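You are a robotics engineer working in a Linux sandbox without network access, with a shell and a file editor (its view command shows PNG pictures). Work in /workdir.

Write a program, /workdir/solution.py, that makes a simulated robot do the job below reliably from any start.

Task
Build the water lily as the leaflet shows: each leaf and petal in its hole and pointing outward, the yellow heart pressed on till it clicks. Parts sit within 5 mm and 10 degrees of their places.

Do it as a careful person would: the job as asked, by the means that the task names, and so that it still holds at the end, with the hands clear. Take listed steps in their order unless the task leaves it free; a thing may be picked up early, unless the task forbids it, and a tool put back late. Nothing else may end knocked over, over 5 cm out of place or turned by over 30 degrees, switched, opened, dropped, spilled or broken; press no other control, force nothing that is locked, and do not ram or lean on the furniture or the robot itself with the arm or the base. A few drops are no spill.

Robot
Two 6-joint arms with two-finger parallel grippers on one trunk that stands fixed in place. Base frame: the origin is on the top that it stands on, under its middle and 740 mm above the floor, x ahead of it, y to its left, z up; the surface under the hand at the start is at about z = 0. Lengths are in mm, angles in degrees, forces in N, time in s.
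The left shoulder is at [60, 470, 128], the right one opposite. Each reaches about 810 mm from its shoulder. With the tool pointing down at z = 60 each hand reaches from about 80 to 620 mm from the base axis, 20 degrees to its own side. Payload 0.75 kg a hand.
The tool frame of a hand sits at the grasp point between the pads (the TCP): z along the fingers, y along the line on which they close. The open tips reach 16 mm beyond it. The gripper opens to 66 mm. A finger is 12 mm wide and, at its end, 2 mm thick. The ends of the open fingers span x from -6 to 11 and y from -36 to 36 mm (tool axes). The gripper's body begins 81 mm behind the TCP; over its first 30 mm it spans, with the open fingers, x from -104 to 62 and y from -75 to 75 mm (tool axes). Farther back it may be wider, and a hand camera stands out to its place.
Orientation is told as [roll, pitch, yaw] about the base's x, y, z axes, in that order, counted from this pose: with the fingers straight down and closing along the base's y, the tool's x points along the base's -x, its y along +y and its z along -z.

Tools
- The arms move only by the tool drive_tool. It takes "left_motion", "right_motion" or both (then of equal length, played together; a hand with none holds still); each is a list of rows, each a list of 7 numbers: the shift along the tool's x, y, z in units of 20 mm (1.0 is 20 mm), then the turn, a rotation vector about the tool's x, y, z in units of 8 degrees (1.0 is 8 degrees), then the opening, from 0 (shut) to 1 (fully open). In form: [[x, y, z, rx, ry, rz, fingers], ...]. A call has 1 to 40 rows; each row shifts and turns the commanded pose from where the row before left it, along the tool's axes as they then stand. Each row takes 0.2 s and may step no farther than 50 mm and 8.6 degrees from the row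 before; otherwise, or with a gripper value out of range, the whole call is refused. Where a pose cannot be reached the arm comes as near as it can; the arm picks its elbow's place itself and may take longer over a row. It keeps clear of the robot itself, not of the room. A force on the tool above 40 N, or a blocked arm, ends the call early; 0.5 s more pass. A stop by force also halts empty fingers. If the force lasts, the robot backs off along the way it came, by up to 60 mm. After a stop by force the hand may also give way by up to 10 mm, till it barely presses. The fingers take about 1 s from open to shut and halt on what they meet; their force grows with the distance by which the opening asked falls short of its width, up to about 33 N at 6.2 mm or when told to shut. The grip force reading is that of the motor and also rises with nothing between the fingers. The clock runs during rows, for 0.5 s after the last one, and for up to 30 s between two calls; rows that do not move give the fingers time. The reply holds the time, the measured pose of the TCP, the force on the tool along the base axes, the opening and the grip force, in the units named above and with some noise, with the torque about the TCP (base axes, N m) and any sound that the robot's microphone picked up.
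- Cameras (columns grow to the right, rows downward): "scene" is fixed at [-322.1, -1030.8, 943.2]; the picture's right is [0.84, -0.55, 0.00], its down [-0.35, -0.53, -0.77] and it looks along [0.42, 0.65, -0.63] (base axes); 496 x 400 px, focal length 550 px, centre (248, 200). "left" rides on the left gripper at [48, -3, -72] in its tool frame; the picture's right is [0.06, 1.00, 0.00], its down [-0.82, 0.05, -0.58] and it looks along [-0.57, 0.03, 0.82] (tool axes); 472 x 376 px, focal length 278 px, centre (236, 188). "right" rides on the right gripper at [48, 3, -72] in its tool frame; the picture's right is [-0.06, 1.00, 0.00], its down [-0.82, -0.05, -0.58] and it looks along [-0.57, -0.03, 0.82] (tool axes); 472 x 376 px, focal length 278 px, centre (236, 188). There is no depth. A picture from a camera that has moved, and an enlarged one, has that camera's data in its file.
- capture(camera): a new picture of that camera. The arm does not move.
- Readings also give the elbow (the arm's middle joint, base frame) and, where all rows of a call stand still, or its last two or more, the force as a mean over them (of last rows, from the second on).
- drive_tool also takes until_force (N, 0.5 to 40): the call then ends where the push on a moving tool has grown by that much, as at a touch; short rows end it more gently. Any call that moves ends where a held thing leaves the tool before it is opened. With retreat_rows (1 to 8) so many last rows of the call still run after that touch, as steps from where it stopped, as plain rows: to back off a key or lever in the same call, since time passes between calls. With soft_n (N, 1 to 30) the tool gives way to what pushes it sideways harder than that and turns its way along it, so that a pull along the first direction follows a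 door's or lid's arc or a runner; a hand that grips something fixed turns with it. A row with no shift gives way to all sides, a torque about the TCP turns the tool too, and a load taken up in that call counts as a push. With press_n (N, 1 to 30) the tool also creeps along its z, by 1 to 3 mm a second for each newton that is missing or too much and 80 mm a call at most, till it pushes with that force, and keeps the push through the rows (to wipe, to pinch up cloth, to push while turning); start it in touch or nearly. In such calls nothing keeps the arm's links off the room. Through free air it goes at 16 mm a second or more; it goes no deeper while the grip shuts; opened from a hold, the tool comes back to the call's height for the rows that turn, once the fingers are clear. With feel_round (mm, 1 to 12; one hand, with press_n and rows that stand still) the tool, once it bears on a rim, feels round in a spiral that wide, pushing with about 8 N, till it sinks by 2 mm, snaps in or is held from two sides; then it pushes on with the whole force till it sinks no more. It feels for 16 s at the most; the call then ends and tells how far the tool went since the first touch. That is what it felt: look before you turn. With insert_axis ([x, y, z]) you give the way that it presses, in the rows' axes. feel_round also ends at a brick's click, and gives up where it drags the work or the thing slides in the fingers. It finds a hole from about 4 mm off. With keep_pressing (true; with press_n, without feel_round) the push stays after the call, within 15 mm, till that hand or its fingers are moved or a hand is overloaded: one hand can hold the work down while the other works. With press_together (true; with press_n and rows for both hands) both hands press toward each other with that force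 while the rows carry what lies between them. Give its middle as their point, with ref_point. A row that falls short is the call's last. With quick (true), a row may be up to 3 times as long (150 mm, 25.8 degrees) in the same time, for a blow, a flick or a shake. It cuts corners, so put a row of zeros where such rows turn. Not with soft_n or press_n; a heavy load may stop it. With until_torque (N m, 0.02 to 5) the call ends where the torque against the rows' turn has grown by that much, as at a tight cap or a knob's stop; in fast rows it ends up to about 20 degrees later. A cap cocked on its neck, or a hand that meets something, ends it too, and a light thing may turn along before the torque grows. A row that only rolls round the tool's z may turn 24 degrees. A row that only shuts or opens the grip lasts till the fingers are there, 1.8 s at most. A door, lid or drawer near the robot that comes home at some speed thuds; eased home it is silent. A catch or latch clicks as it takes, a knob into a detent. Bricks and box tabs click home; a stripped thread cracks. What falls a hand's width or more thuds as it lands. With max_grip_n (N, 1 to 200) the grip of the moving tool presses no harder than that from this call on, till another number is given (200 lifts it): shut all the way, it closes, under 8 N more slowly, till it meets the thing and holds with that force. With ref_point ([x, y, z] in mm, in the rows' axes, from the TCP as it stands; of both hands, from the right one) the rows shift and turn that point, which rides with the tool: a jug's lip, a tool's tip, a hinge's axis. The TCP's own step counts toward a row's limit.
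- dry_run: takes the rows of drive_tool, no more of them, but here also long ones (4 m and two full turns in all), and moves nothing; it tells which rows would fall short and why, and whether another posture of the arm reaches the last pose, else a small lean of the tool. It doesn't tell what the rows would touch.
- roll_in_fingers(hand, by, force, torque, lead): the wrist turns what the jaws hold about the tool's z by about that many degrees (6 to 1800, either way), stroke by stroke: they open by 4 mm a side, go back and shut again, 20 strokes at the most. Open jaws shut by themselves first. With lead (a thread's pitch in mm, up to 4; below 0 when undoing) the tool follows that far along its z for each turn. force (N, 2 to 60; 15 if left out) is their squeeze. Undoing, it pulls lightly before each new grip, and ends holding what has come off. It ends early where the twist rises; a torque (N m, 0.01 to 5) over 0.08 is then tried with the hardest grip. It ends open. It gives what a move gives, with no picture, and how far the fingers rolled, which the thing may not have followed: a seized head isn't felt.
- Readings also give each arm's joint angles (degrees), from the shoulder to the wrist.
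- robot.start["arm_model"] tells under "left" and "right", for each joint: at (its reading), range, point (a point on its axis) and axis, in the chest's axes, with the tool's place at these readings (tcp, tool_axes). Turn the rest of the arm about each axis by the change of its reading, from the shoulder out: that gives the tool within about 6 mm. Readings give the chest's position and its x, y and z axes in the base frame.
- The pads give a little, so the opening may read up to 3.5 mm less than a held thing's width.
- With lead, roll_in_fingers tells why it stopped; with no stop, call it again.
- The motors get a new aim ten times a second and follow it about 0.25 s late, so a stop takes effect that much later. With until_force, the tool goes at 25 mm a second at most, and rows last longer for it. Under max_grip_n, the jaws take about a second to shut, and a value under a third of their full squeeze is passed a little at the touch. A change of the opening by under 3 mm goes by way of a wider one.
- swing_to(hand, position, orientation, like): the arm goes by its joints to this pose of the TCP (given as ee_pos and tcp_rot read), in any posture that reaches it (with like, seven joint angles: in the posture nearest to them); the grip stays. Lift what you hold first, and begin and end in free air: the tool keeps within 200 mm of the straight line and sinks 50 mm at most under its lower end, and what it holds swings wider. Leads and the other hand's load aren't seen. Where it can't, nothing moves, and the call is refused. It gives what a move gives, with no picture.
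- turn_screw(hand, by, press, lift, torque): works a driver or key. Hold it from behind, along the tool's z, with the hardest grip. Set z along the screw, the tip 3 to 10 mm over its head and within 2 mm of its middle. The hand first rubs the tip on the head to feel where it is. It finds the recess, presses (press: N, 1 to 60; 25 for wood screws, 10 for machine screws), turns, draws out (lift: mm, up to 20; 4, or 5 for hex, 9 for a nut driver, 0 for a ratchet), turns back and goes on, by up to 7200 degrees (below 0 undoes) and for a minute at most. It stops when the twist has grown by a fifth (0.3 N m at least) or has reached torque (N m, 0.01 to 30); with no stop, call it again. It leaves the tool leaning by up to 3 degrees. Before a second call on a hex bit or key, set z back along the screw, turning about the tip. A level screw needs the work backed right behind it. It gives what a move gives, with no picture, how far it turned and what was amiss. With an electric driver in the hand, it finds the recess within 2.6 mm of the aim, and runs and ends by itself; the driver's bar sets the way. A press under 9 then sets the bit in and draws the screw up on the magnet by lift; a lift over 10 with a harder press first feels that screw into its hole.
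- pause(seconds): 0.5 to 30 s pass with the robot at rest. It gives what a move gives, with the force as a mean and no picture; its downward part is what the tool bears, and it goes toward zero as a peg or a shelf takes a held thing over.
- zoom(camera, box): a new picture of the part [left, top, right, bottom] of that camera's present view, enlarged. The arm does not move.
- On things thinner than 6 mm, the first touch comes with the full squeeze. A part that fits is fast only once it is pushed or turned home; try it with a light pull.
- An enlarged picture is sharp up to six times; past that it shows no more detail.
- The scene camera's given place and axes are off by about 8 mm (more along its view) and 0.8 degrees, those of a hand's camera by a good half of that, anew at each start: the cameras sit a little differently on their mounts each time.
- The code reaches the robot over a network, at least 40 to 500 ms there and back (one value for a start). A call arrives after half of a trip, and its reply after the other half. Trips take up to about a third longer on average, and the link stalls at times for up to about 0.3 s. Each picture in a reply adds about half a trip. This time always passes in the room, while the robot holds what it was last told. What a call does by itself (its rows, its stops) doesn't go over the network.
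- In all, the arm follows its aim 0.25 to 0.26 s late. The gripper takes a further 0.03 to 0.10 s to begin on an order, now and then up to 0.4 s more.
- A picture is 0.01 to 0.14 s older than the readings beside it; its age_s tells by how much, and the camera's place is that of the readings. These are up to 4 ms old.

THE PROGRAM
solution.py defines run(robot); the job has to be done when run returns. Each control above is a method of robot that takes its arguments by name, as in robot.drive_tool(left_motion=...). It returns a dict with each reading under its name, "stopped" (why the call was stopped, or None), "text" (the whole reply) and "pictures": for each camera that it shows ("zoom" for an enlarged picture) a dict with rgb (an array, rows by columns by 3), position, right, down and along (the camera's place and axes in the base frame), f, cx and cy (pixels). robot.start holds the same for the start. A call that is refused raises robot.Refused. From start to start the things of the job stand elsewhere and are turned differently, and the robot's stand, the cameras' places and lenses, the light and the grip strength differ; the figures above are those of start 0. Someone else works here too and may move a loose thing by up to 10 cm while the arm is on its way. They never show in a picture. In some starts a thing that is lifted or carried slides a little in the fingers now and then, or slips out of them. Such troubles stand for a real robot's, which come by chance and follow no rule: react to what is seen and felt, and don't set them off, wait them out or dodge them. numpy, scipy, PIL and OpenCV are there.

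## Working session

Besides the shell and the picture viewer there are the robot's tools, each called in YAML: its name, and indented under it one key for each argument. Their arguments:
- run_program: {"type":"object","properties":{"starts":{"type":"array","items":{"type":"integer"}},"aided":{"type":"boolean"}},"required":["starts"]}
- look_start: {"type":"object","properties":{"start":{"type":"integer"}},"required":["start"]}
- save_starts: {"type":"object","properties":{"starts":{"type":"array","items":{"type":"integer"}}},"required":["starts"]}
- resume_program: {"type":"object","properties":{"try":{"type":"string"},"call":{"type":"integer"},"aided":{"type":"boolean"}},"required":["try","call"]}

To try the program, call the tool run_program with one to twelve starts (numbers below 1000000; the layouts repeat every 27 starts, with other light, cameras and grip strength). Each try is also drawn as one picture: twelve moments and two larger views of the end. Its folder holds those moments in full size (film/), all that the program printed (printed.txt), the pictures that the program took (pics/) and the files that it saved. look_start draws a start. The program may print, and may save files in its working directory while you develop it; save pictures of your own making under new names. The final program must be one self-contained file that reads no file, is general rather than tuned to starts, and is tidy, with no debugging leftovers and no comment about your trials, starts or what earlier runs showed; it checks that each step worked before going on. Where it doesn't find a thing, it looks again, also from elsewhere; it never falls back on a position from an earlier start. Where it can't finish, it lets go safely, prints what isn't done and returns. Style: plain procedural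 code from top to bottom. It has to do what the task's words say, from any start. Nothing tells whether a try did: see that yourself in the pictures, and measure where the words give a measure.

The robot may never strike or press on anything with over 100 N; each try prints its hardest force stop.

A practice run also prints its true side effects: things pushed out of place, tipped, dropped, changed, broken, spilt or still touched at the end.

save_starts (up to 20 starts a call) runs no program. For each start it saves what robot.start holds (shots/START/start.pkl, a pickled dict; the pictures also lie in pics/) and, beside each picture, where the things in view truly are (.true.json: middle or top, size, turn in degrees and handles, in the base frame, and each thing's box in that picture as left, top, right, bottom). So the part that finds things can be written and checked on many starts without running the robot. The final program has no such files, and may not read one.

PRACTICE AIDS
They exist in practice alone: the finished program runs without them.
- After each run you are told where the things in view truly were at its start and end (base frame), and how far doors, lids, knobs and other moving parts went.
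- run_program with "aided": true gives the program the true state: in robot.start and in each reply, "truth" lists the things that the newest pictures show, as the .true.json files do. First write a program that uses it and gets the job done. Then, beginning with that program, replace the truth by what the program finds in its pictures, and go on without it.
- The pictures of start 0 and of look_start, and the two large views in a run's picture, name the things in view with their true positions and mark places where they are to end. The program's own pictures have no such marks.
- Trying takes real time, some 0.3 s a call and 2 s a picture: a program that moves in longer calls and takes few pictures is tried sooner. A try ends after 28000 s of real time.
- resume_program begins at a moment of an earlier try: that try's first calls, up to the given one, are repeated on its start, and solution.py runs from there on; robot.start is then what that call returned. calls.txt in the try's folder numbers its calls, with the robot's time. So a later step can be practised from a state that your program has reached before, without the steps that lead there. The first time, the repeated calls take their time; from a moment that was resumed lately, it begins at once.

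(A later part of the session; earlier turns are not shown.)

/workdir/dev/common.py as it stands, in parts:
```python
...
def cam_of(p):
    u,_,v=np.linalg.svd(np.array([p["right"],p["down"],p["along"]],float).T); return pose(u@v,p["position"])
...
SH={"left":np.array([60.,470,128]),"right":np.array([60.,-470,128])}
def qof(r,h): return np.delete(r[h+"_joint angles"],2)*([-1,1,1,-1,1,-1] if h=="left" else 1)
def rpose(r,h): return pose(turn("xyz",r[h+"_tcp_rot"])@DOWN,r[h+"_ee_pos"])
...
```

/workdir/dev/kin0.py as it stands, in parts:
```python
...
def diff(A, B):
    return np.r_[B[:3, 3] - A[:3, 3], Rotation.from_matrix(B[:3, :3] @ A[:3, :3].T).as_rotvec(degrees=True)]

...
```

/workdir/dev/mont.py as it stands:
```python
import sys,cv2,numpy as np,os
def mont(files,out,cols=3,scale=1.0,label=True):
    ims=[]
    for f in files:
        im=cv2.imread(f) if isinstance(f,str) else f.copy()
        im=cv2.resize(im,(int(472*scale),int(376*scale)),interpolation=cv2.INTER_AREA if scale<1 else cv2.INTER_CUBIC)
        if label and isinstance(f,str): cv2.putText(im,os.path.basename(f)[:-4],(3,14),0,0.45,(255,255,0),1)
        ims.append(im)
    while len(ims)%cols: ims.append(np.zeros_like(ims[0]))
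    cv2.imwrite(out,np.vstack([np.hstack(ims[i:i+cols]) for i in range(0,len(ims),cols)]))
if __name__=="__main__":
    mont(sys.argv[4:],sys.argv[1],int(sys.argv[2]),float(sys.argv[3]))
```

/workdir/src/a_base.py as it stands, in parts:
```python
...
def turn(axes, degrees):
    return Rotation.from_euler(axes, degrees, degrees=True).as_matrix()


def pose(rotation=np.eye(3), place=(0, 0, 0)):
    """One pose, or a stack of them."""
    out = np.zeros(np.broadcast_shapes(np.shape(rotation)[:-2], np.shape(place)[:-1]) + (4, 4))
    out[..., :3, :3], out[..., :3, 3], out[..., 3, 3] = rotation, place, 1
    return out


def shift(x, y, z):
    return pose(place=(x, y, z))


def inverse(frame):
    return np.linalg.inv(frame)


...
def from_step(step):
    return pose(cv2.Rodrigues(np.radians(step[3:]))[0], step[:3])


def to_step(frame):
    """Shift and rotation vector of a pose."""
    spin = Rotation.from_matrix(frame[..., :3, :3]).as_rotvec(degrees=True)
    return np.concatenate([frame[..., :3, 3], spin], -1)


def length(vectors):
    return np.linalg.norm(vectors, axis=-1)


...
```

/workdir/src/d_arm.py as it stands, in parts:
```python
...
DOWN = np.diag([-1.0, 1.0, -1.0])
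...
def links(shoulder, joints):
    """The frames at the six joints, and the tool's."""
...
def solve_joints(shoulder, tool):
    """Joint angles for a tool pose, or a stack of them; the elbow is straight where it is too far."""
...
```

View /workdir/tmp/m.png

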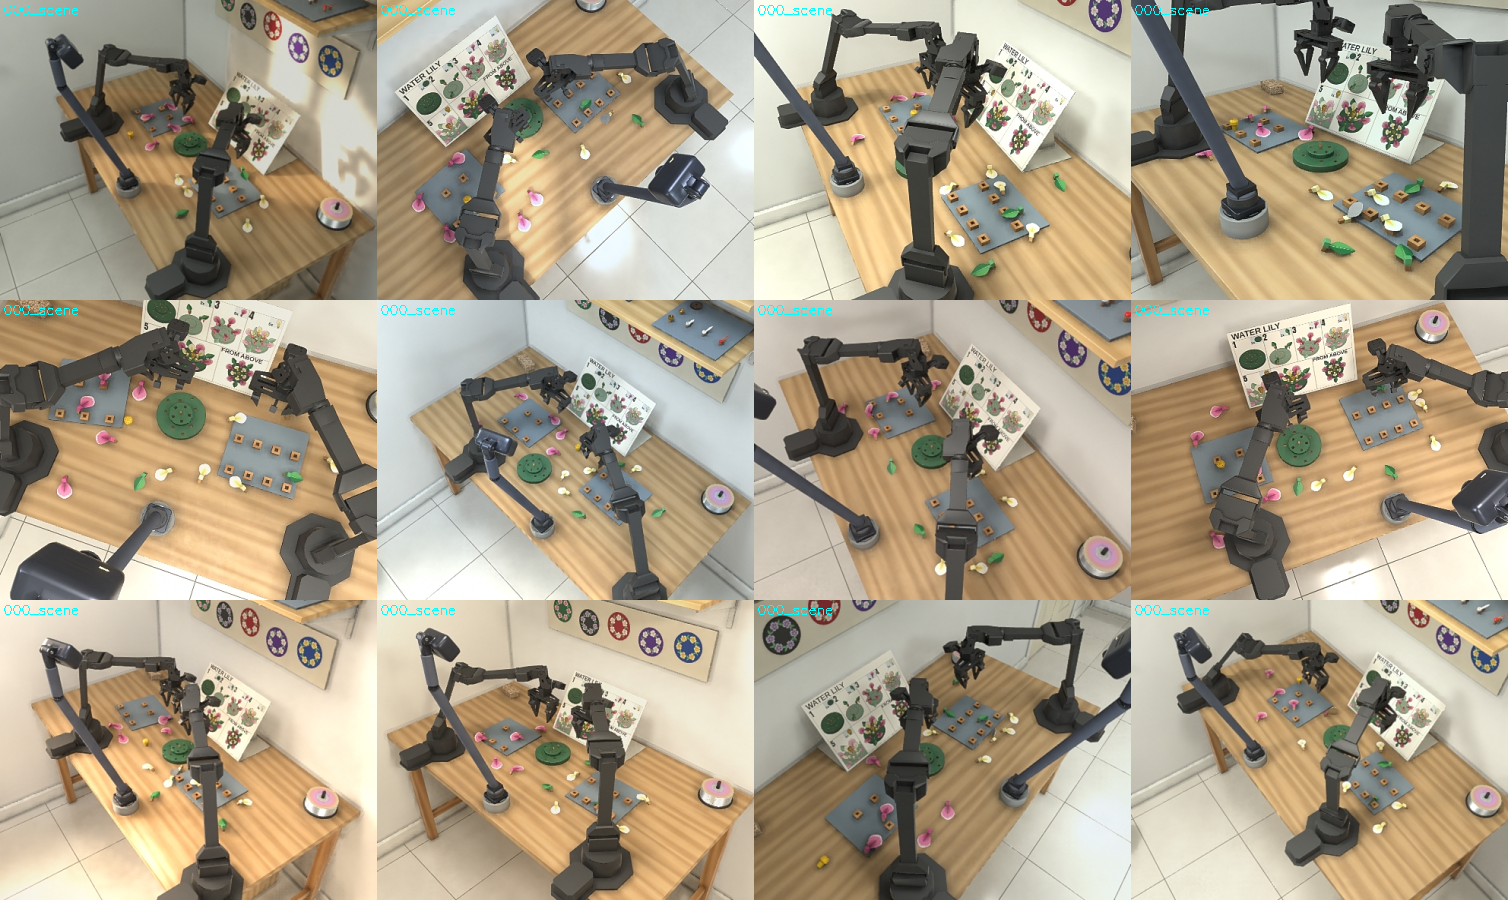

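```bash
cd /workdir/dev; python - <<'E'
from common import *
L=pickle.load(open('../runs/007_start7/log.pkl','rb'))
l=L[0]; print({k:v for k,v in l['pics'][0].items() if k!='rgb'}); print({k:v for k,v in l['r'].items() if k not in('text','truth')})
X=[inverse(rpose(l['r'],'left'))@cam_of(l['pics'][0]) for l in L if l['hand']=='left' and l['tag']!='gripper']
print(to_step(np.array(X)@inverse(X[0])).std(0))
print([ (k,v['centre'],v['size'],v['yaw'],v['tilt']) for k,v in l['truth'].items()])
L=pickle.load(open('../runs/006_start3/log.pkl','rb'))
print(np.array([to_step(inverse(cam_of(l['full']))@cam_of(l['zoom'][0])) for l in L if l['zoom']]).std(0))
s=pickle.load(open('../shots/3/start.pkl','rb')); print(s.keys()); print(s['arm_model']['left'])
E
cat sysid.py; sed -n 1,12p ../runs/007_start7/calls.txt | cut -c1-200
```

```text
{'position': array([374.2, 331.7, 253. ]), 'right': array([-0.95,  0.3 ,  0.08]), 'down': array([0.3 , 0.95, 0.05]), 'along': array([-0.06,  0.07, -1.  ]), 'f': 278.1, 'cx': 236.0, 'cy': 188.0, 'age_s': 0.024}
{'stopped': None, 'time_s': 8.0, 'left_ee_pos': [369.6, 336.8, 167.2], 'left_tcp_rot': [3.1, 32.3, 71.3], 'left_wrist_force': [-2.5, 0.6, -1.1], 'left_mean force': [-2.09, 0.5, -0.32], 'left_wrist_torque': [0.04, 0.03, -0.08], 'left_opening': 66.1, 'left_gripper_force': 0.1, 'left_joint angles': [5.8, 1.9, 0.0, 105.5, 30.7, 84.9, 69.9], 'left_elbow': [128.0, 463.0, 428.1], 'right_ee_pos': [330.9, -449.2, 225.0], 'right_tcp_rot': [-0.1, 1.2, 0.0], 'right_wrist_force': [2.1, 0.7, 1.0], 'right_mean force': [1.84, 0.57, 1.09], 'right_wrist_torque': [0.0, 0.04, -0.01], 'right_opening': 66.3, 'right_gripper_force': 0.0, 'right_joint angles': [4.5, -15.7, 0.0, 107.3, 0.0, 89.7, 4.4], 'right_elbow': [33.7, -473.4, 431.6], 'chest position': [0.2, 0.3,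 128.0], 'chest axes': [[1.0, 0.0, 0.0], [0.0, 1.0, 0.0], [0.0, 0.0, 1.0]], 'pictures': {}}
from common import *
im=np.full((4*240,6*310,3),255,np.uint8); row=0
for f in sorted(glob.glob('../runs/008_*/log.pkl')):
  L=pickle.load(open(f,'rb'))
  for h in SH:
    print(f,h)
    Q=np.array([l['q'][h] for l in L]); Q0=np.array([l['q0'][h] for l in L]); C=np.array([l['paths'][h][-2] for l in L]); CE=np.array([l['paths'][h][-1] for l in L]); tag=np.array([l['tag'] for l in L]); half=np.arange(len(L))>=len(L)//2
    for n in (2,3):
      for hf in (0,1):
        out=[]
        for j in range(6):
            m=(tag==f'pulse{n}')&(half==hf); u=(C-Q0)[m,j]; y=(Q-Q0)[m,j]
            r=least_squares(lambda x:x[2]*np.sign(u+x[0])*np.maximum(abs(u+x[0])-x[1],0)-y,[.6*(j in(1,2)),.2,1]); out.append('%.2f %.2f %.2f (%.2f)'%(*r.x,r.fun.std()))
            for a,c in zip(u,y): cv2.circle(im,(int(j*310+155+(a+.6*(j in(1,2)))*100),int(row*240+120-np.clip(c,-1.1,1.1)*100)),2,(255*hf,150*(n==3),255*(1-hf)),-1)
        print(n,hf,' | '.join(out))
    b=np.array([0,.7,.58,0.03,0.05,0])
    for t in ('big0','big1'):
        m=tag==t; print(t,((Q-CE-b)*np.sign(Q-Q0))[m].mean(0),((Q-CE-b)*np.sign(Q-Q0))[m].std(0),end=' ')
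    print('rest',abs(Q-Q0)[tag=='rest'].mean(0))
    F=links(SH[h],Q); ax=np.stack([F[i][:,:3,"xyz".index("zyyxyx"[i])] for i in range(6)],1); arm=F[-1][:,None,:3,3]-np.stack([F[i][:,:3,3] for i in range(6)],1)
    W=np.array([l['r'][h+'_wrist_force'] for l in L]); M=np.array([l['r'][h+'_wrist_torque'] for l in L])
    tau=(np.cross(ax,arm/1000)*W[:,None]).sum(-1)+(ax*M[:,None]).sum(-1)
    print('K',np.array([np.polyfit(np.radians(Q-CE)[~half,j],tau[~half,j],1)[0] for j in range(6)]))
    row+=1
cv2.imwrite('../tmp/m.png',im)
O=pickle.load(open('obs0.pkl','rb'))
for s in (7,13,20):
  for h in SH:
    oo=[o for o in O if o['s']==s and o['h']==h]; Q=np.array([solve_joints(SH[h],rpose(o['r'],h)) for o in oo]); CE=np.array([solve_joints(SH[h],o['cmd']) for o in oo])
    F=links(SH[h],Q); ax=np.stack([F[i][:,:3,"xyz".index("zyyxyx"[i])] for i in range(6)],1); arm=F[-1][:,None,:3,3]-np.stack([F[i][:,:3,3] for i in range(6)],1)
    W=np.array([l['r'][h+'_mean force'] for l in oo]); M=np.array([l['r'][h+'_wrist_torque'] for l in oo])
    tau=(np.cross(ax,arm/1000)*W[:,None]).sum(-1)+(ax*M[:,None]).sum(-1)
    print('K',np.array([np.linalg.lstsq(np.c_[np.radians(Q-CE)[:,j],np.ones(len(Q)),np.cross(ax,arm)[:,j,2]],tau[:,j],rcond=None)[0][0] for j in range(6)]))
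1 2.1 s swing_to
2 2.4 s capture
3 4.1 s swing_to
4 4.4 s capture
5 4.8 s capture
6 6.8 s swing_to
7 8.0 s pause
8 8.3 s capture
9 11.5 s swing_to
10 12.8 s pause
11 13.0 s capture
12 15.4 s swing_toTraceback (most recent call last):
  File "<stdin>", line 4, in <module>
KeyError: 'hand'
```

```bash
cd /workdir/dev; python - <<'E'
from common import *
rows=[]
for f in sorted(glob.glob('../runs/008_*/log.pkl')):
  L=pickle.load(open(f,'rb'))
  for h in SH:
    Q=np.array([l['q'][h] for l in L]); Q0=np.array([l['q0'][h] for l in L]); C=np.array([l['paths'][h][-2] for l in L]); tag=np.array([l['tag'][:3] for l in L]); half=np.arange(len(L))>=len(L)//2
    F=links(np.zeros(3),Q); r=np.stack([length(F[i][:,:2,3])*np.sign((F[i][:,:2,3]*F[3][:,:2,3]).sum(1)) for i in (2,3,6)],1)
    for hf in (0,1):
      for t in ('pul','big'):
        o=[]
        for j in range(6):
            m=(half==hf)&(tag==t); up=m&((Q-Q0)[:,j]>.12); dn=m&((Q-Q0)[:,j]<-.12); a=(C-Q)[up,j]; b=(C-Q)[dn,j]
            o.append('b%.2f d%.2f (%.2f)'%((a.mean()+b.mean())/2,(a.mean()-b.mean())/2,np.hypot(a.std(),b.std())/1.41))
        print(f[-10:-8],h[0],t,r[half==hf].mean(0).round(),' | '.join(o))
O=pickle.load(open('obs0.pkl','rb'))
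for s in (7,13,20):
  for h in SH:
    oo=[o for o in O if o['s']==s and o['h']==h]; Q=np.array([solve_joints(SH[h],rpose(o['r'],h)) for o in oo]); CE=np.array([solve_joints(SH[h],o['cmd']) for o in oo])
    F=links(np.zeros(3),Q); r=np.stack([(F[i][:,:3,3]*F[0][:,:3,0]).sum(1) for i in (2,3,6)],1); r=np.c_[r[:,0],np.diff(r)]/1000
    print(s,h,[np.linalg.lstsq(np.c_[r,np.ones(len(r))],(Q-CE)[:,j],rcond=None)[0] for j in (1,2,4)])
E
```

```text
17 l pul [189. 473. 468.] b0.03 d0.19 (0.11) | b-1.01 d0.69 (0.15) | b-0.71 d0.38 (0.31) | b0.00 d0.15 (0.08) | b0.18 d-0.02 (0.24) | b0.02 d0.30 (0.12)
17 l big [189. 473. 468.] b-0.00 d0.29 (0.09) | b-0.96 d0.70 (0.16) | b-0.84 d0.57 (0.22) | b0.13 d0.16 (0.08) | b0.06 d0.16 (0.18) | b-0.05 d0.35 (0.17)
17 l pul [ -9. 250. 249.] b0.06 d0.18 (0.21) | b-0.51 d0.42 (0.21) | b-0.50 d0.44 (0.15) | b0.01 d0.15 (0.09) | b-0.04 d0.05 (0.24) | b0.01 d0.20 (0.22)
17 l big [ -9. 250. 249.] b0.20 d0.31 (0.19) | b-0.47 d0.41 (0.10) | b-0.49 d0.57 (0.08) | b-0.01 d0.20 (0.14) | b-0.23 d0.18 (0.19) | b0.21 d0.41 (0.17)
17 r pul [ 13. 273. 272.] b-0.03 d0.24 (0.13) | b-0.66 d0.40 (0.16) | b-0.50 d0.48 (0.16) | b-0.06 d0.12 (0.12) | b-0.01 d0.07 (0.17) | b-0.00 d0.27 (0.16)
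17 r big [ 13. 273. 272.] b-0.09 d0.27 (0.12) | b-0.51 d0.36 (0.16) | b-0.65 d0.51 (0.16) | b0.01 d0.15 (0.13) | b0.15 d0.23 (0.17) | b-0.07 d0.33 (0.17)
17 r pul [259. 556. 547.] b-0.02 d0.23 (0.09) | b-1.13 d0.35 (0.49) | b-0.70 d0.11 (0.50) | b-0.07 d0.17 (0.09) | b0.25 d-0.14 (0.31) | b-0.03 d0.31 (0.13)
17 r big [259. 556. 547.] b-0.04 d0.29 (0.08) | b-1.17 d0.86 (0.36) | b-0.87 d0.64 (0.46) | b-0.03 d0.20 (0.11) | b0.15 d0.19 (0.29) | b-0.02 d0.37 (0.14)
t5 l pul [190. 474. 469.] b0.03 d0.23 (0.09) | b-1.08 d0.74 (0.10) | b-0.50 d0.39 (0.20) | b0.03 d0.14 (0.09) | b-0.11 d0.05 (0.20) | b-0.02 d0.30 (0.13)
t5 l big [190. 474. 469.] b0.03 d0.27 (0.05) | b-1.03 d0.69 (0.14) | b-0.70 d0.43 (0.16) | b0.03 d0.17 (0.11) | b0.12 d0.07 (0.12) | b-0.05 d0.46 (0.15)
t5 l pul [ -9. 250. 248.] b0.03 d0.22 (0.12) | b-0.46 d0.35 (0.13) | b-0.50 d0.39 (0.14) | b-0.03 d0.16 (0.09) | b-0.09 d0.09 (0.19) | b0.04 d0.27 (0.16)
t5 l big [ -9. 250. 248.] b0.15 d0.29 (0.14) | b-0.38 d0.35 (0.13) | b-0.27 d0.36 (0.11) | b-0.03 d0.24 (0.11) | b-0.35 d0.15 (0.14) | b0.20 d0.45 (0.20)
t5 r pul [ 11. 271. 270.] b0.02 d0.25 (0.18) | b-0.52 d0.36 (0.11) | b-0.55 d0.43 (0.12) | b-0.00 d0.14 (0.11) | b-0.07 d0.09 (0.15) | b0.03 d0.24 (0.19)
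t5 r big [ 11. 271. 270.] b0.06 d0.28 (0.08) | b-0.40 d0.41 (0.14) | b-0.50 d0.48 (0.14) | b0.06 d0.15 (0.11) | b-0.19 d0.21 (0.16) | b0.09 d0.29 (0.11)
t5 r pul [260. 557. 546.] b0.03 d0.25 (0.09) | b-1.21 d0.52 (0.44) | b-0.54 d0.22 (0.43) | b-0.06 d0.15 (0.11) | b-0.04 d0.01 (0.25) | b0.05 d0.25 (0.13)
t5 r big [260. 557. 546.] b-0.00 d0.30 (0.04) | b-1.12 d1.08 (0.88) | b-0.80 d0.89 (1.61) | b-0.02 d0.20 (0.14) | b0.03 d0.31 (0.86) | b-0.06 d0.28 (0.15)
7 left [array([ 0.18, -1.06,  1.15,  0.99]), array([ 1.9 , 14.5 ,  0.63, -3.72]), array([-0.73, -0.58,  1.85,  0.24])]
7 right [array([ 0.04, -1.83,  2.64,  1.21]), array([ 1.31, 13.6 , -2.26, -3.49]), array([-0.12,  0.99,  2.41, -0.26])]
13 left [array([-0.79, -2.23, -0.51,  1.38]), array([ 2.17,  8.56,  0.12, -2.06]), array([-0.29, -0.23,  2.21,  0.08])]
13 right [array([-0.84,  9.48,  2.14, -2.04]), array([ 0.69,  8.66, -2.04, -1.96]), array([ 1.02, -2.37,  2.54,  0.61])]
20 left [array([ 2.5 , 13.59,  5.57, -3.35]), array([ 1.15, 15.93,  1.1 , -4.14]), array([ 0.15, -2.34,  2.4 ,  0.65])]
20 right [array([-1.38, 13.49, -1.29, -3.01]), array([ 3.27, -1.82,  0.69,  0.74]), array([-0.38, -1.48,  2.28,  0.43])]
```

```bash
cd /workdir/dev; python - <<'E'
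from common import *
from scipy.linalg import expm
U=np.array([20,20,20,8,8,8.])
def se3(s):
    w=np.radians(s[3:]); M=np.zeros((4,4)); M[:3,:3]=[[0,-w[2],w[1]],[w[2],0,-w[0]],[-w[1],w[0],0]]; M[:3,3]=s[:3]; return expm(M)
def rnd(T,a,b): return pose(turn('xyz',Rotation.from_matrix(T[:3,:3]@DOWN).as_euler('xyz',degrees=True).round(b))@DOWN,T[:3,3].round(a))
H={'exact':lambda T,s:T@from_step(s),'r2':lambda T,s:T@from_step((s/U).round(2)*U),'r3':lambda T,s:T@from_step((s/U).round(3)*U),'exp':lambda T,s:T@se3(s),'turnfirst':lambda T,s:T@from_step(s*[0,0,0,1,1,1])@shift(*s[:3]),
 'pose1':lambda T,s:rnd(T@from_step(s),1,1),'euler':lambda T,s:T@pose(turn('xyz',s[3:]),s[:3])}
for f in sorted(glob.glob('../runs/008_*/log.pkl')):
  L=pickle.load(open(f,'rb'))
  for h,hf,P in (('left',0,(350,100,80)),('left',1,(300,400,80)),('right',0,(300,-350,80))):
    LL=L[len(L)//2:] if hf else L[:len(L)//2]
    for name,fn in H.items():
        c=T=pose(DOWN,P); C=[]
        for l in LL:
            cs=[]
            for A in links(SH[h],np.array(l['paths'][h]))[-1]:
                T=fn(T,to_step(inverse(c)@A)); c=A; cs.append(T)
            C.append(solve_joints(SH[h],cs[-2]))
        C=np.array(C); Q=np.array([l['q'][h] for l in LL]); Q0=np.array([l['q0'][h] for l in LL]); o=[]
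        for j in range(6):
            up=((Q-Q0)[:,j]>.25); dn=((Q-Q0)[:,j]<-.25); a=(C-Q)[up,j]; b=(C-Q)[dn,j]; o.append(np.hypot(a.std(),b.std())/1.41)
        print(f[-10:-8],h,hf,name.ljust(10),np.array(o))
    rest=[i for i,l in enumerate(LL) if l['tag']=='rest']; print('rest',to_step(np.array([inverse(rpose(LL[i-1]['r'],h))@rpose(LL[i]['r'],h) for i in rest])).std(0), np.array([l['q'][h]-qof(l['r'],h) for l in LL]).std(0),np.array([l['q'][h]-qof(l['r'],h) for l in LL]).mean(0))
E
```

```text
17 left 0 exact      [0.13 0.17 0.26 0.1  0.24 0.15]
17 left 0 r2         [0.12 0.2  0.3  0.19 0.31 0.21]
17 left 0 r3         [0.13 0.17 0.25 0.1  0.24 0.15]
17 left 0 exp        [0.14 0.65 0.87 0.1  0.25 0.16]
17 left 0 turnfirst  [0.18 1.29 1.67 0.1  0.3  0.19]
17 left 0 pose1      [0.12 0.19 0.29 0.14 0.32 0.2 ]
17 left 0 euler      [0.17 0.24 0.36 0.24 0.36 0.23]
rest [0.13 0.17 0.07 0.09 0.05 0.01] [0.03 0.04 0.06 0.04 0.06 0.05] [-0.02 -0.02  0.01  0.04 -0.02 -0.06]
17 left 1 exact      [0.21 0.17 0.15 0.11 0.25 0.24]
17 left 1 r2         [0.25 0.17 0.2  0.23 0.35 0.35]
17 left 1 r3         [0.21 0.17 0.15 0.12 0.25 0.26]
17 left 1 exp        [0.24 0.72 0.25 0.1  0.42 0.26]
17 left 1 turnfirst  [0.35 1.45 0.41 0.1  0.89 0.35]
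17 left 1 pose1      [0.26 0.2  0.17 0.17 0.23 0.27]
17 left 1 euler      [0.21 0.17 0.15 0.13 0.23 0.31]
rest [0.25 0.05 0.08 0.04 0.04 0.  ] [0.04 0.04 0.04 0.04 0.05 0.06] [-0.01 -0.02  0.    0.02 -0.02 -0.07]
17 right 0 exact      [0.13 0.18 0.19 0.11 0.19 0.17]
17 right 0 r2         [0.23 0.23 0.35 0.19 0.51 0.45]
17 right 0 r3         [0.14 0.18 0.2  0.11 0.2  0.17]
17 right 0 exp        [0.18 0.58 0.29 0.11 0.5  0.2 ]
17 right 0 turnfirst  [0.26 1.13 0.47 0.11 0.89 0.25]
17 right 0 pose1      [0.16 0.17 0.19 0.15 0.21 0.35]
17 right 0 euler      [0.17 0.19 0.2  0.22 0.18 0.26]
rest [0.12 0.1  0.16 0.04 0.04 0.01] [0.04 0.04 0.04 0.04 0.05 0.06] [ 0.01 -0.03  0.01 -0.02 -0.02  0.06]
t5 left 0 exact      [0.09 0.13 0.21 0.1  0.21 0.17]
t5 left 0 r2         [0.16 0.19 0.35 0.16 0.38 0.36]
t5 left 0 r3         [0.09 0.13 0.21 0.1  0.22 0.16]
t5 left 0 exp        [0.1  0.58 0.8  0.1  0.25 0.17]
t5 left 0 turnfirst  [0.14 1.13 1.52 0.1  0.33 0.19]
t5 left 0 pose1      [0.12 0.19 0.29 0.22 0.34 0.24]
t5 left 0 euler      [0.12 0.24 0.37 0.21 0.44 0.24]
rest [0.09 0.1  0.11 0.04 0.04 0.01] [0.04 0.04 0.05 0.04 0.06 0.05] [-0.01 -0.02  0.01  0.04 -0.02 -0.07]
t5 left 1 exact      [0.15 0.14 0.16 0.1  0.19 0.21]
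t5 left 1 r2         [0.15 0.18 0.25 0.14 0.34 0.23]
t5 left 1 r3         [0.15 0.14 0.15 0.1  0.18 0.21]
t5 left 1 exp        [0.21 0.73 0.31 0.11 0.46 0.24]
t5 left 1 turnfirst  [0.33 1.48 0.47 0.13 1.04 0.35]
t5 left 1 pose1      [0.15 0.25 0.33 0.21 0.49 0.3 ]
t5 left 1 euler      [0.17 0.15 0.16 0.14 0.2  0.27]
rest [0.08 0.03 0.12 0.04 0.05 0.05] [0.05 0.04 0.04 0.05 0.05 0.06] [-0.01 -0.03 -0.    0.02 -0.02 -0.06]
t5 right 0 exact      [0.14 0.13 0.13 0.12 0.17 0.18]
t5 right 0 r2         [0.18 0.16 0.22 0.25 0.37 0.32]
t5 right 0 r3         [0.14 0.13 0.12 0.12 0.17 0.19]
t5 right 0 exp        [0.17 0.54 0.23 0.12 0.35 0.19]
t5 right 0 turnfirst  [0.24 1.13 0.4  0.12 0.75 0.24]
t5 right 0 pose1      [0.3  0.21 0.17 0.28 0.24 0.58]
t5 right 0 euler      [0.2  0.14 0.14 0.21 0.22 0.19]
rest [0.16 0.15 0.13 0.08 0.   0.  ] [0.04 0.04 0.04 0.05 0.05 0.06] [ 0.01 -0.03  0.   -0.02 -0.01  0.07]
```

```bash
cd /workdir/dev; python - <<'E'
from common import *
im=np.full((6*150,4*400,3),255,np.uint8); col=0
for h in SH:
  for f in sorted(glob.glob('../runs/008_*/log.pkl')):
    L=pickle.load(open(f,'rb'))
    Q=np.array([l['q'][h] for l in L]); Q0=np.array([l['q0'][h] for l in L]); C=np.array([l['paths'][h][-2] for l in L])
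    for j in range(6):
        y=(C-Q)[:,j]+[0,.75,.55,0,0,0][j]; cv2.line(im,(col*400,j*150+75),(col*400+380,j*150+75),(200,200,200))
        for i,v in enumerate(y):
            m=(Q-Q0)[i,j]; cv2.circle(im,(int(col*400+i*2.2),int(j*150+75-np.clip(v,-1.2,1.2)*60)),2,(0,0,255) if m>.12 else (255,0,0) if m<-.12 else (180,180,180),-1)
    col+=1
cv2.imwrite('../tmp/m.png',im)
E
ls ../runs/008_start5; sed -n 1,5p ../runs/008_start5/calls.txt
```

```text
calls.txt
film
film.png
log.pkl
pics
printed.txt
solution.py
1 1.4 s swing_to
2 3.3 s swing_to
3 4.7 s drive_tool
4 6.2 s drive_tool
5 7.6 s drive_tool
```

View /workdir/tmp/m.png

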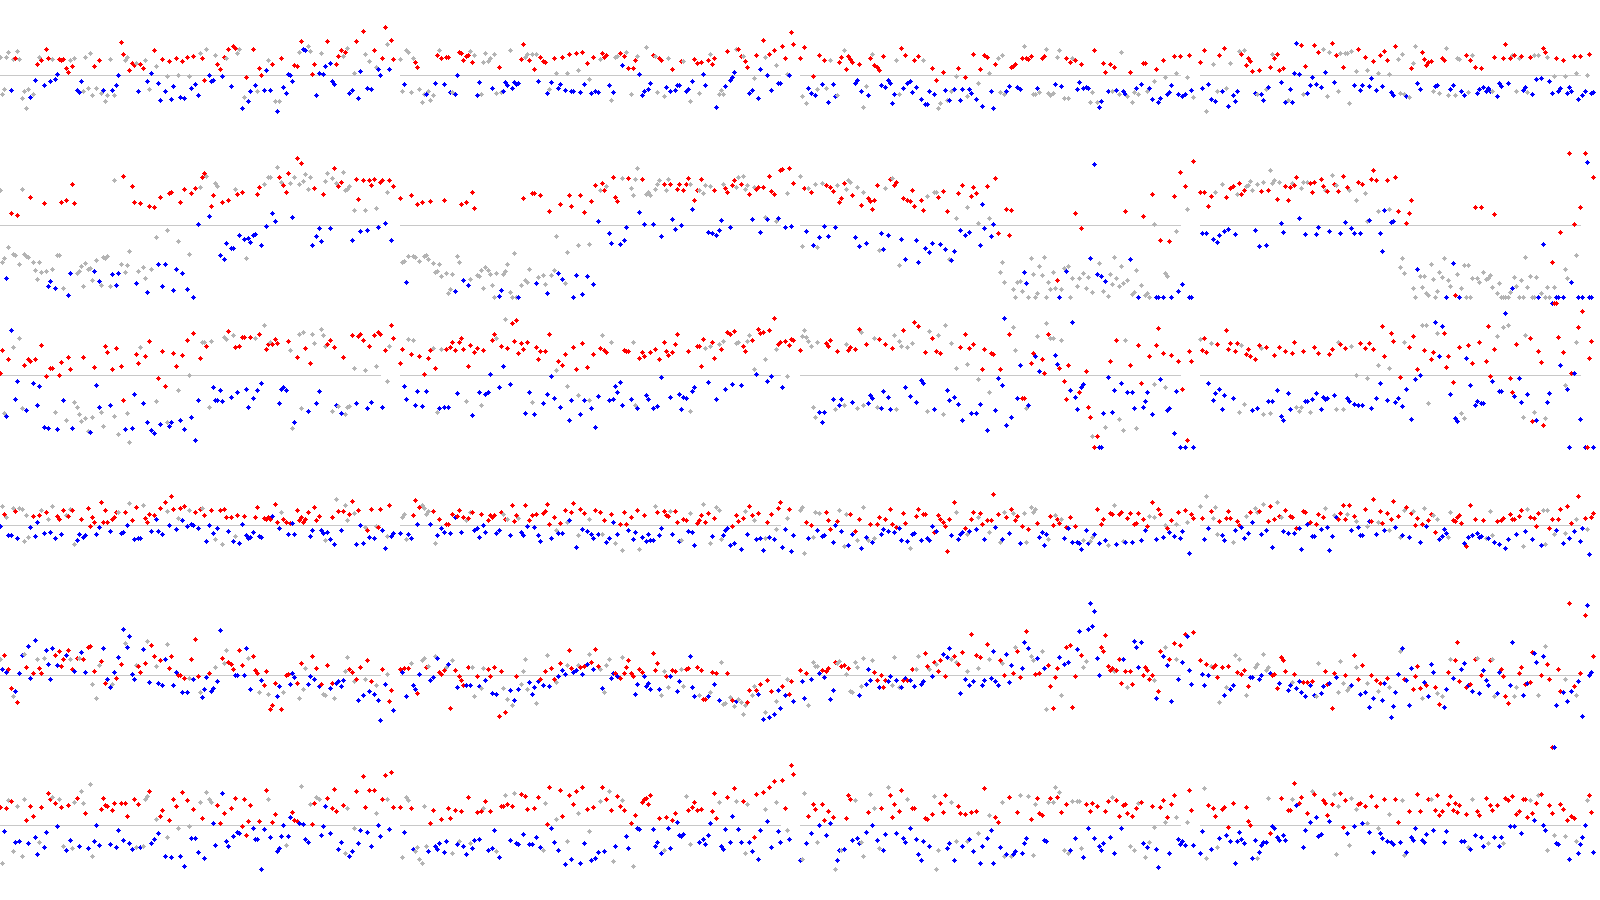

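```bash
cd /workdir/dev; python - <<'E'
from common import *
U=np.array([20,20,20,8,8,8.])
def rp(T,a): return pose(T[:3,:3],(T[:3,3]/a).round()*a)
H={'exact':lambda T,s,last:T@from_step(s),'row.1':lambda T,s,last:rp(T@from_step(s),.1),'call.1':lambda T,s,last:rp(T@from_step(s),.1 if last else 1e-6),'call1':lambda T,s,last:rp(T@from_step(s),1 if last else 1e-6),'call.5':lambda T,s,last:rp(T@from_step(s),.5 if last else 1e-6),
'step.1':lambda T,s,last:T@from_step(np.r_[s[:3].round(1),s[3:]]),'r2pos':lambda T,s,last:T@from_step(np.r_[(s[:3]/20).round(2)*20,s[3:]])}
R={}
for f in sorted(glob.glob('../runs/008_*/log.pkl')):
  L=pickle.load(open(f,'rb'))
  for h,hf,P in (('left',0,(350,100,80)),('left',1,(300,400,80)),('right',0,(300,-350,80)),('right',1,(380,-20,80))):
    LL=(L[len(L)//2:] if hf else L[:len(L)//2])[:70]
    for name,fn in H.items():
        c=T=pose(DOWN,P); C=[]
        for l in LL:
            cs=[]; AA=links(SH[h],np.array(l['paths'][h]))[-1]
            for i,A in enumerate(AA):
                T=fn(T,to_step(inverse(c)@A),i==len(AA)-1); c=A; cs.append(T)
            C.append(solve_joints(SH[h],cs[-2]))
        C=np.array(C); Q=np.array([l['q'][h] for l in LL]); Q0=np.array([l['q0'][h] for l in LL]); o=[]
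        for j in range(6):
            up=((Q-Q0)[:,j]>.15); dn=((Q-Q0)[:,j]<-.15); a=(C-Q)[up,j]; b=(C-Q)[dn,j]; o.append(np.hypot(a.std(),b.std())/1.41)
        R.setdefault(name,[]).append(o)
        if name=='exact' and hf and h=='right': print((C-Q)[:,4])
for k,v in R.items(): print(k,np.mean(v,0))
E
```

```text
[-0.18  0.25  0.19 -0.02  0.33 -0.13  0.16  0.02  0.46  0.4  -0.04  0.1   0.54  0.73  0.44  0.31  0.25  0.01  0.27  0.03  0.4   0.1  -0.57  0.15 -0.2  -0.56 -0.04  0.11  0.29 -0.34  0.17  0.47  0.21
  0.49 -0.55 -0.03  0.42  0.73  0.32  0.13  0.22  0.76  1.29  0.82  1.05  0.27 -0.    0.46  0.39  0.65  0.14  0.08  0.11  0.05  0.08  0.26 -0.14  0.26  0.05 -0.2   0.05 -0.16  0.55  0.46  0.12  0.55
 -0.    0.13  0.08 -0.08]
[ 0.02  0.39  0.44 -0.08 -0.09 -0.5   0.1  -0.25 -0.02  0.15 -0.22 -0.39 -0.12 -0.18 -0.35  0.18  0.04 -0.21 -0.31 -0.49 -0.35 -0.53 -0.24  0.04  0.26 -0.06  0.25  0.55 -0.1   0.09  0.2  -0.21 -0.18
 -0.17 -0.27  0.26  0.28 -0.31 -0.01  0.07 -0.09 -0.17  0.24  0.26 -0.36 -0.31  0.04  0.09 -0.02 -0.36 -0.47 -0.18  0.54 -0.36 -0.2   0.03  0.12 -0.34 -0.16 -0.14 -0.13  0.37  0.36  0.21 -0.35 -0.01
  0.32  0.48  0.18 -0.08]
exact [0.13 0.2  0.24 0.1  0.22 0.15]
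row.1 [0.13 0.21 0.23 0.1  0.22 0.15]
call.1 [0.13 0.21 0.24 0.1  0.22 0.15]
call1 [0.18 0.33 0.48 0.1  0.4  0.21]
call.5 [0.14 0.24 0.29 0.1  0.25 0.17]
step.1 [0.12 0.2  0.23 0.1  0.21 0.15]
r2pos [0.13 0.22 0.24 0.1  0.24 0.16]
```

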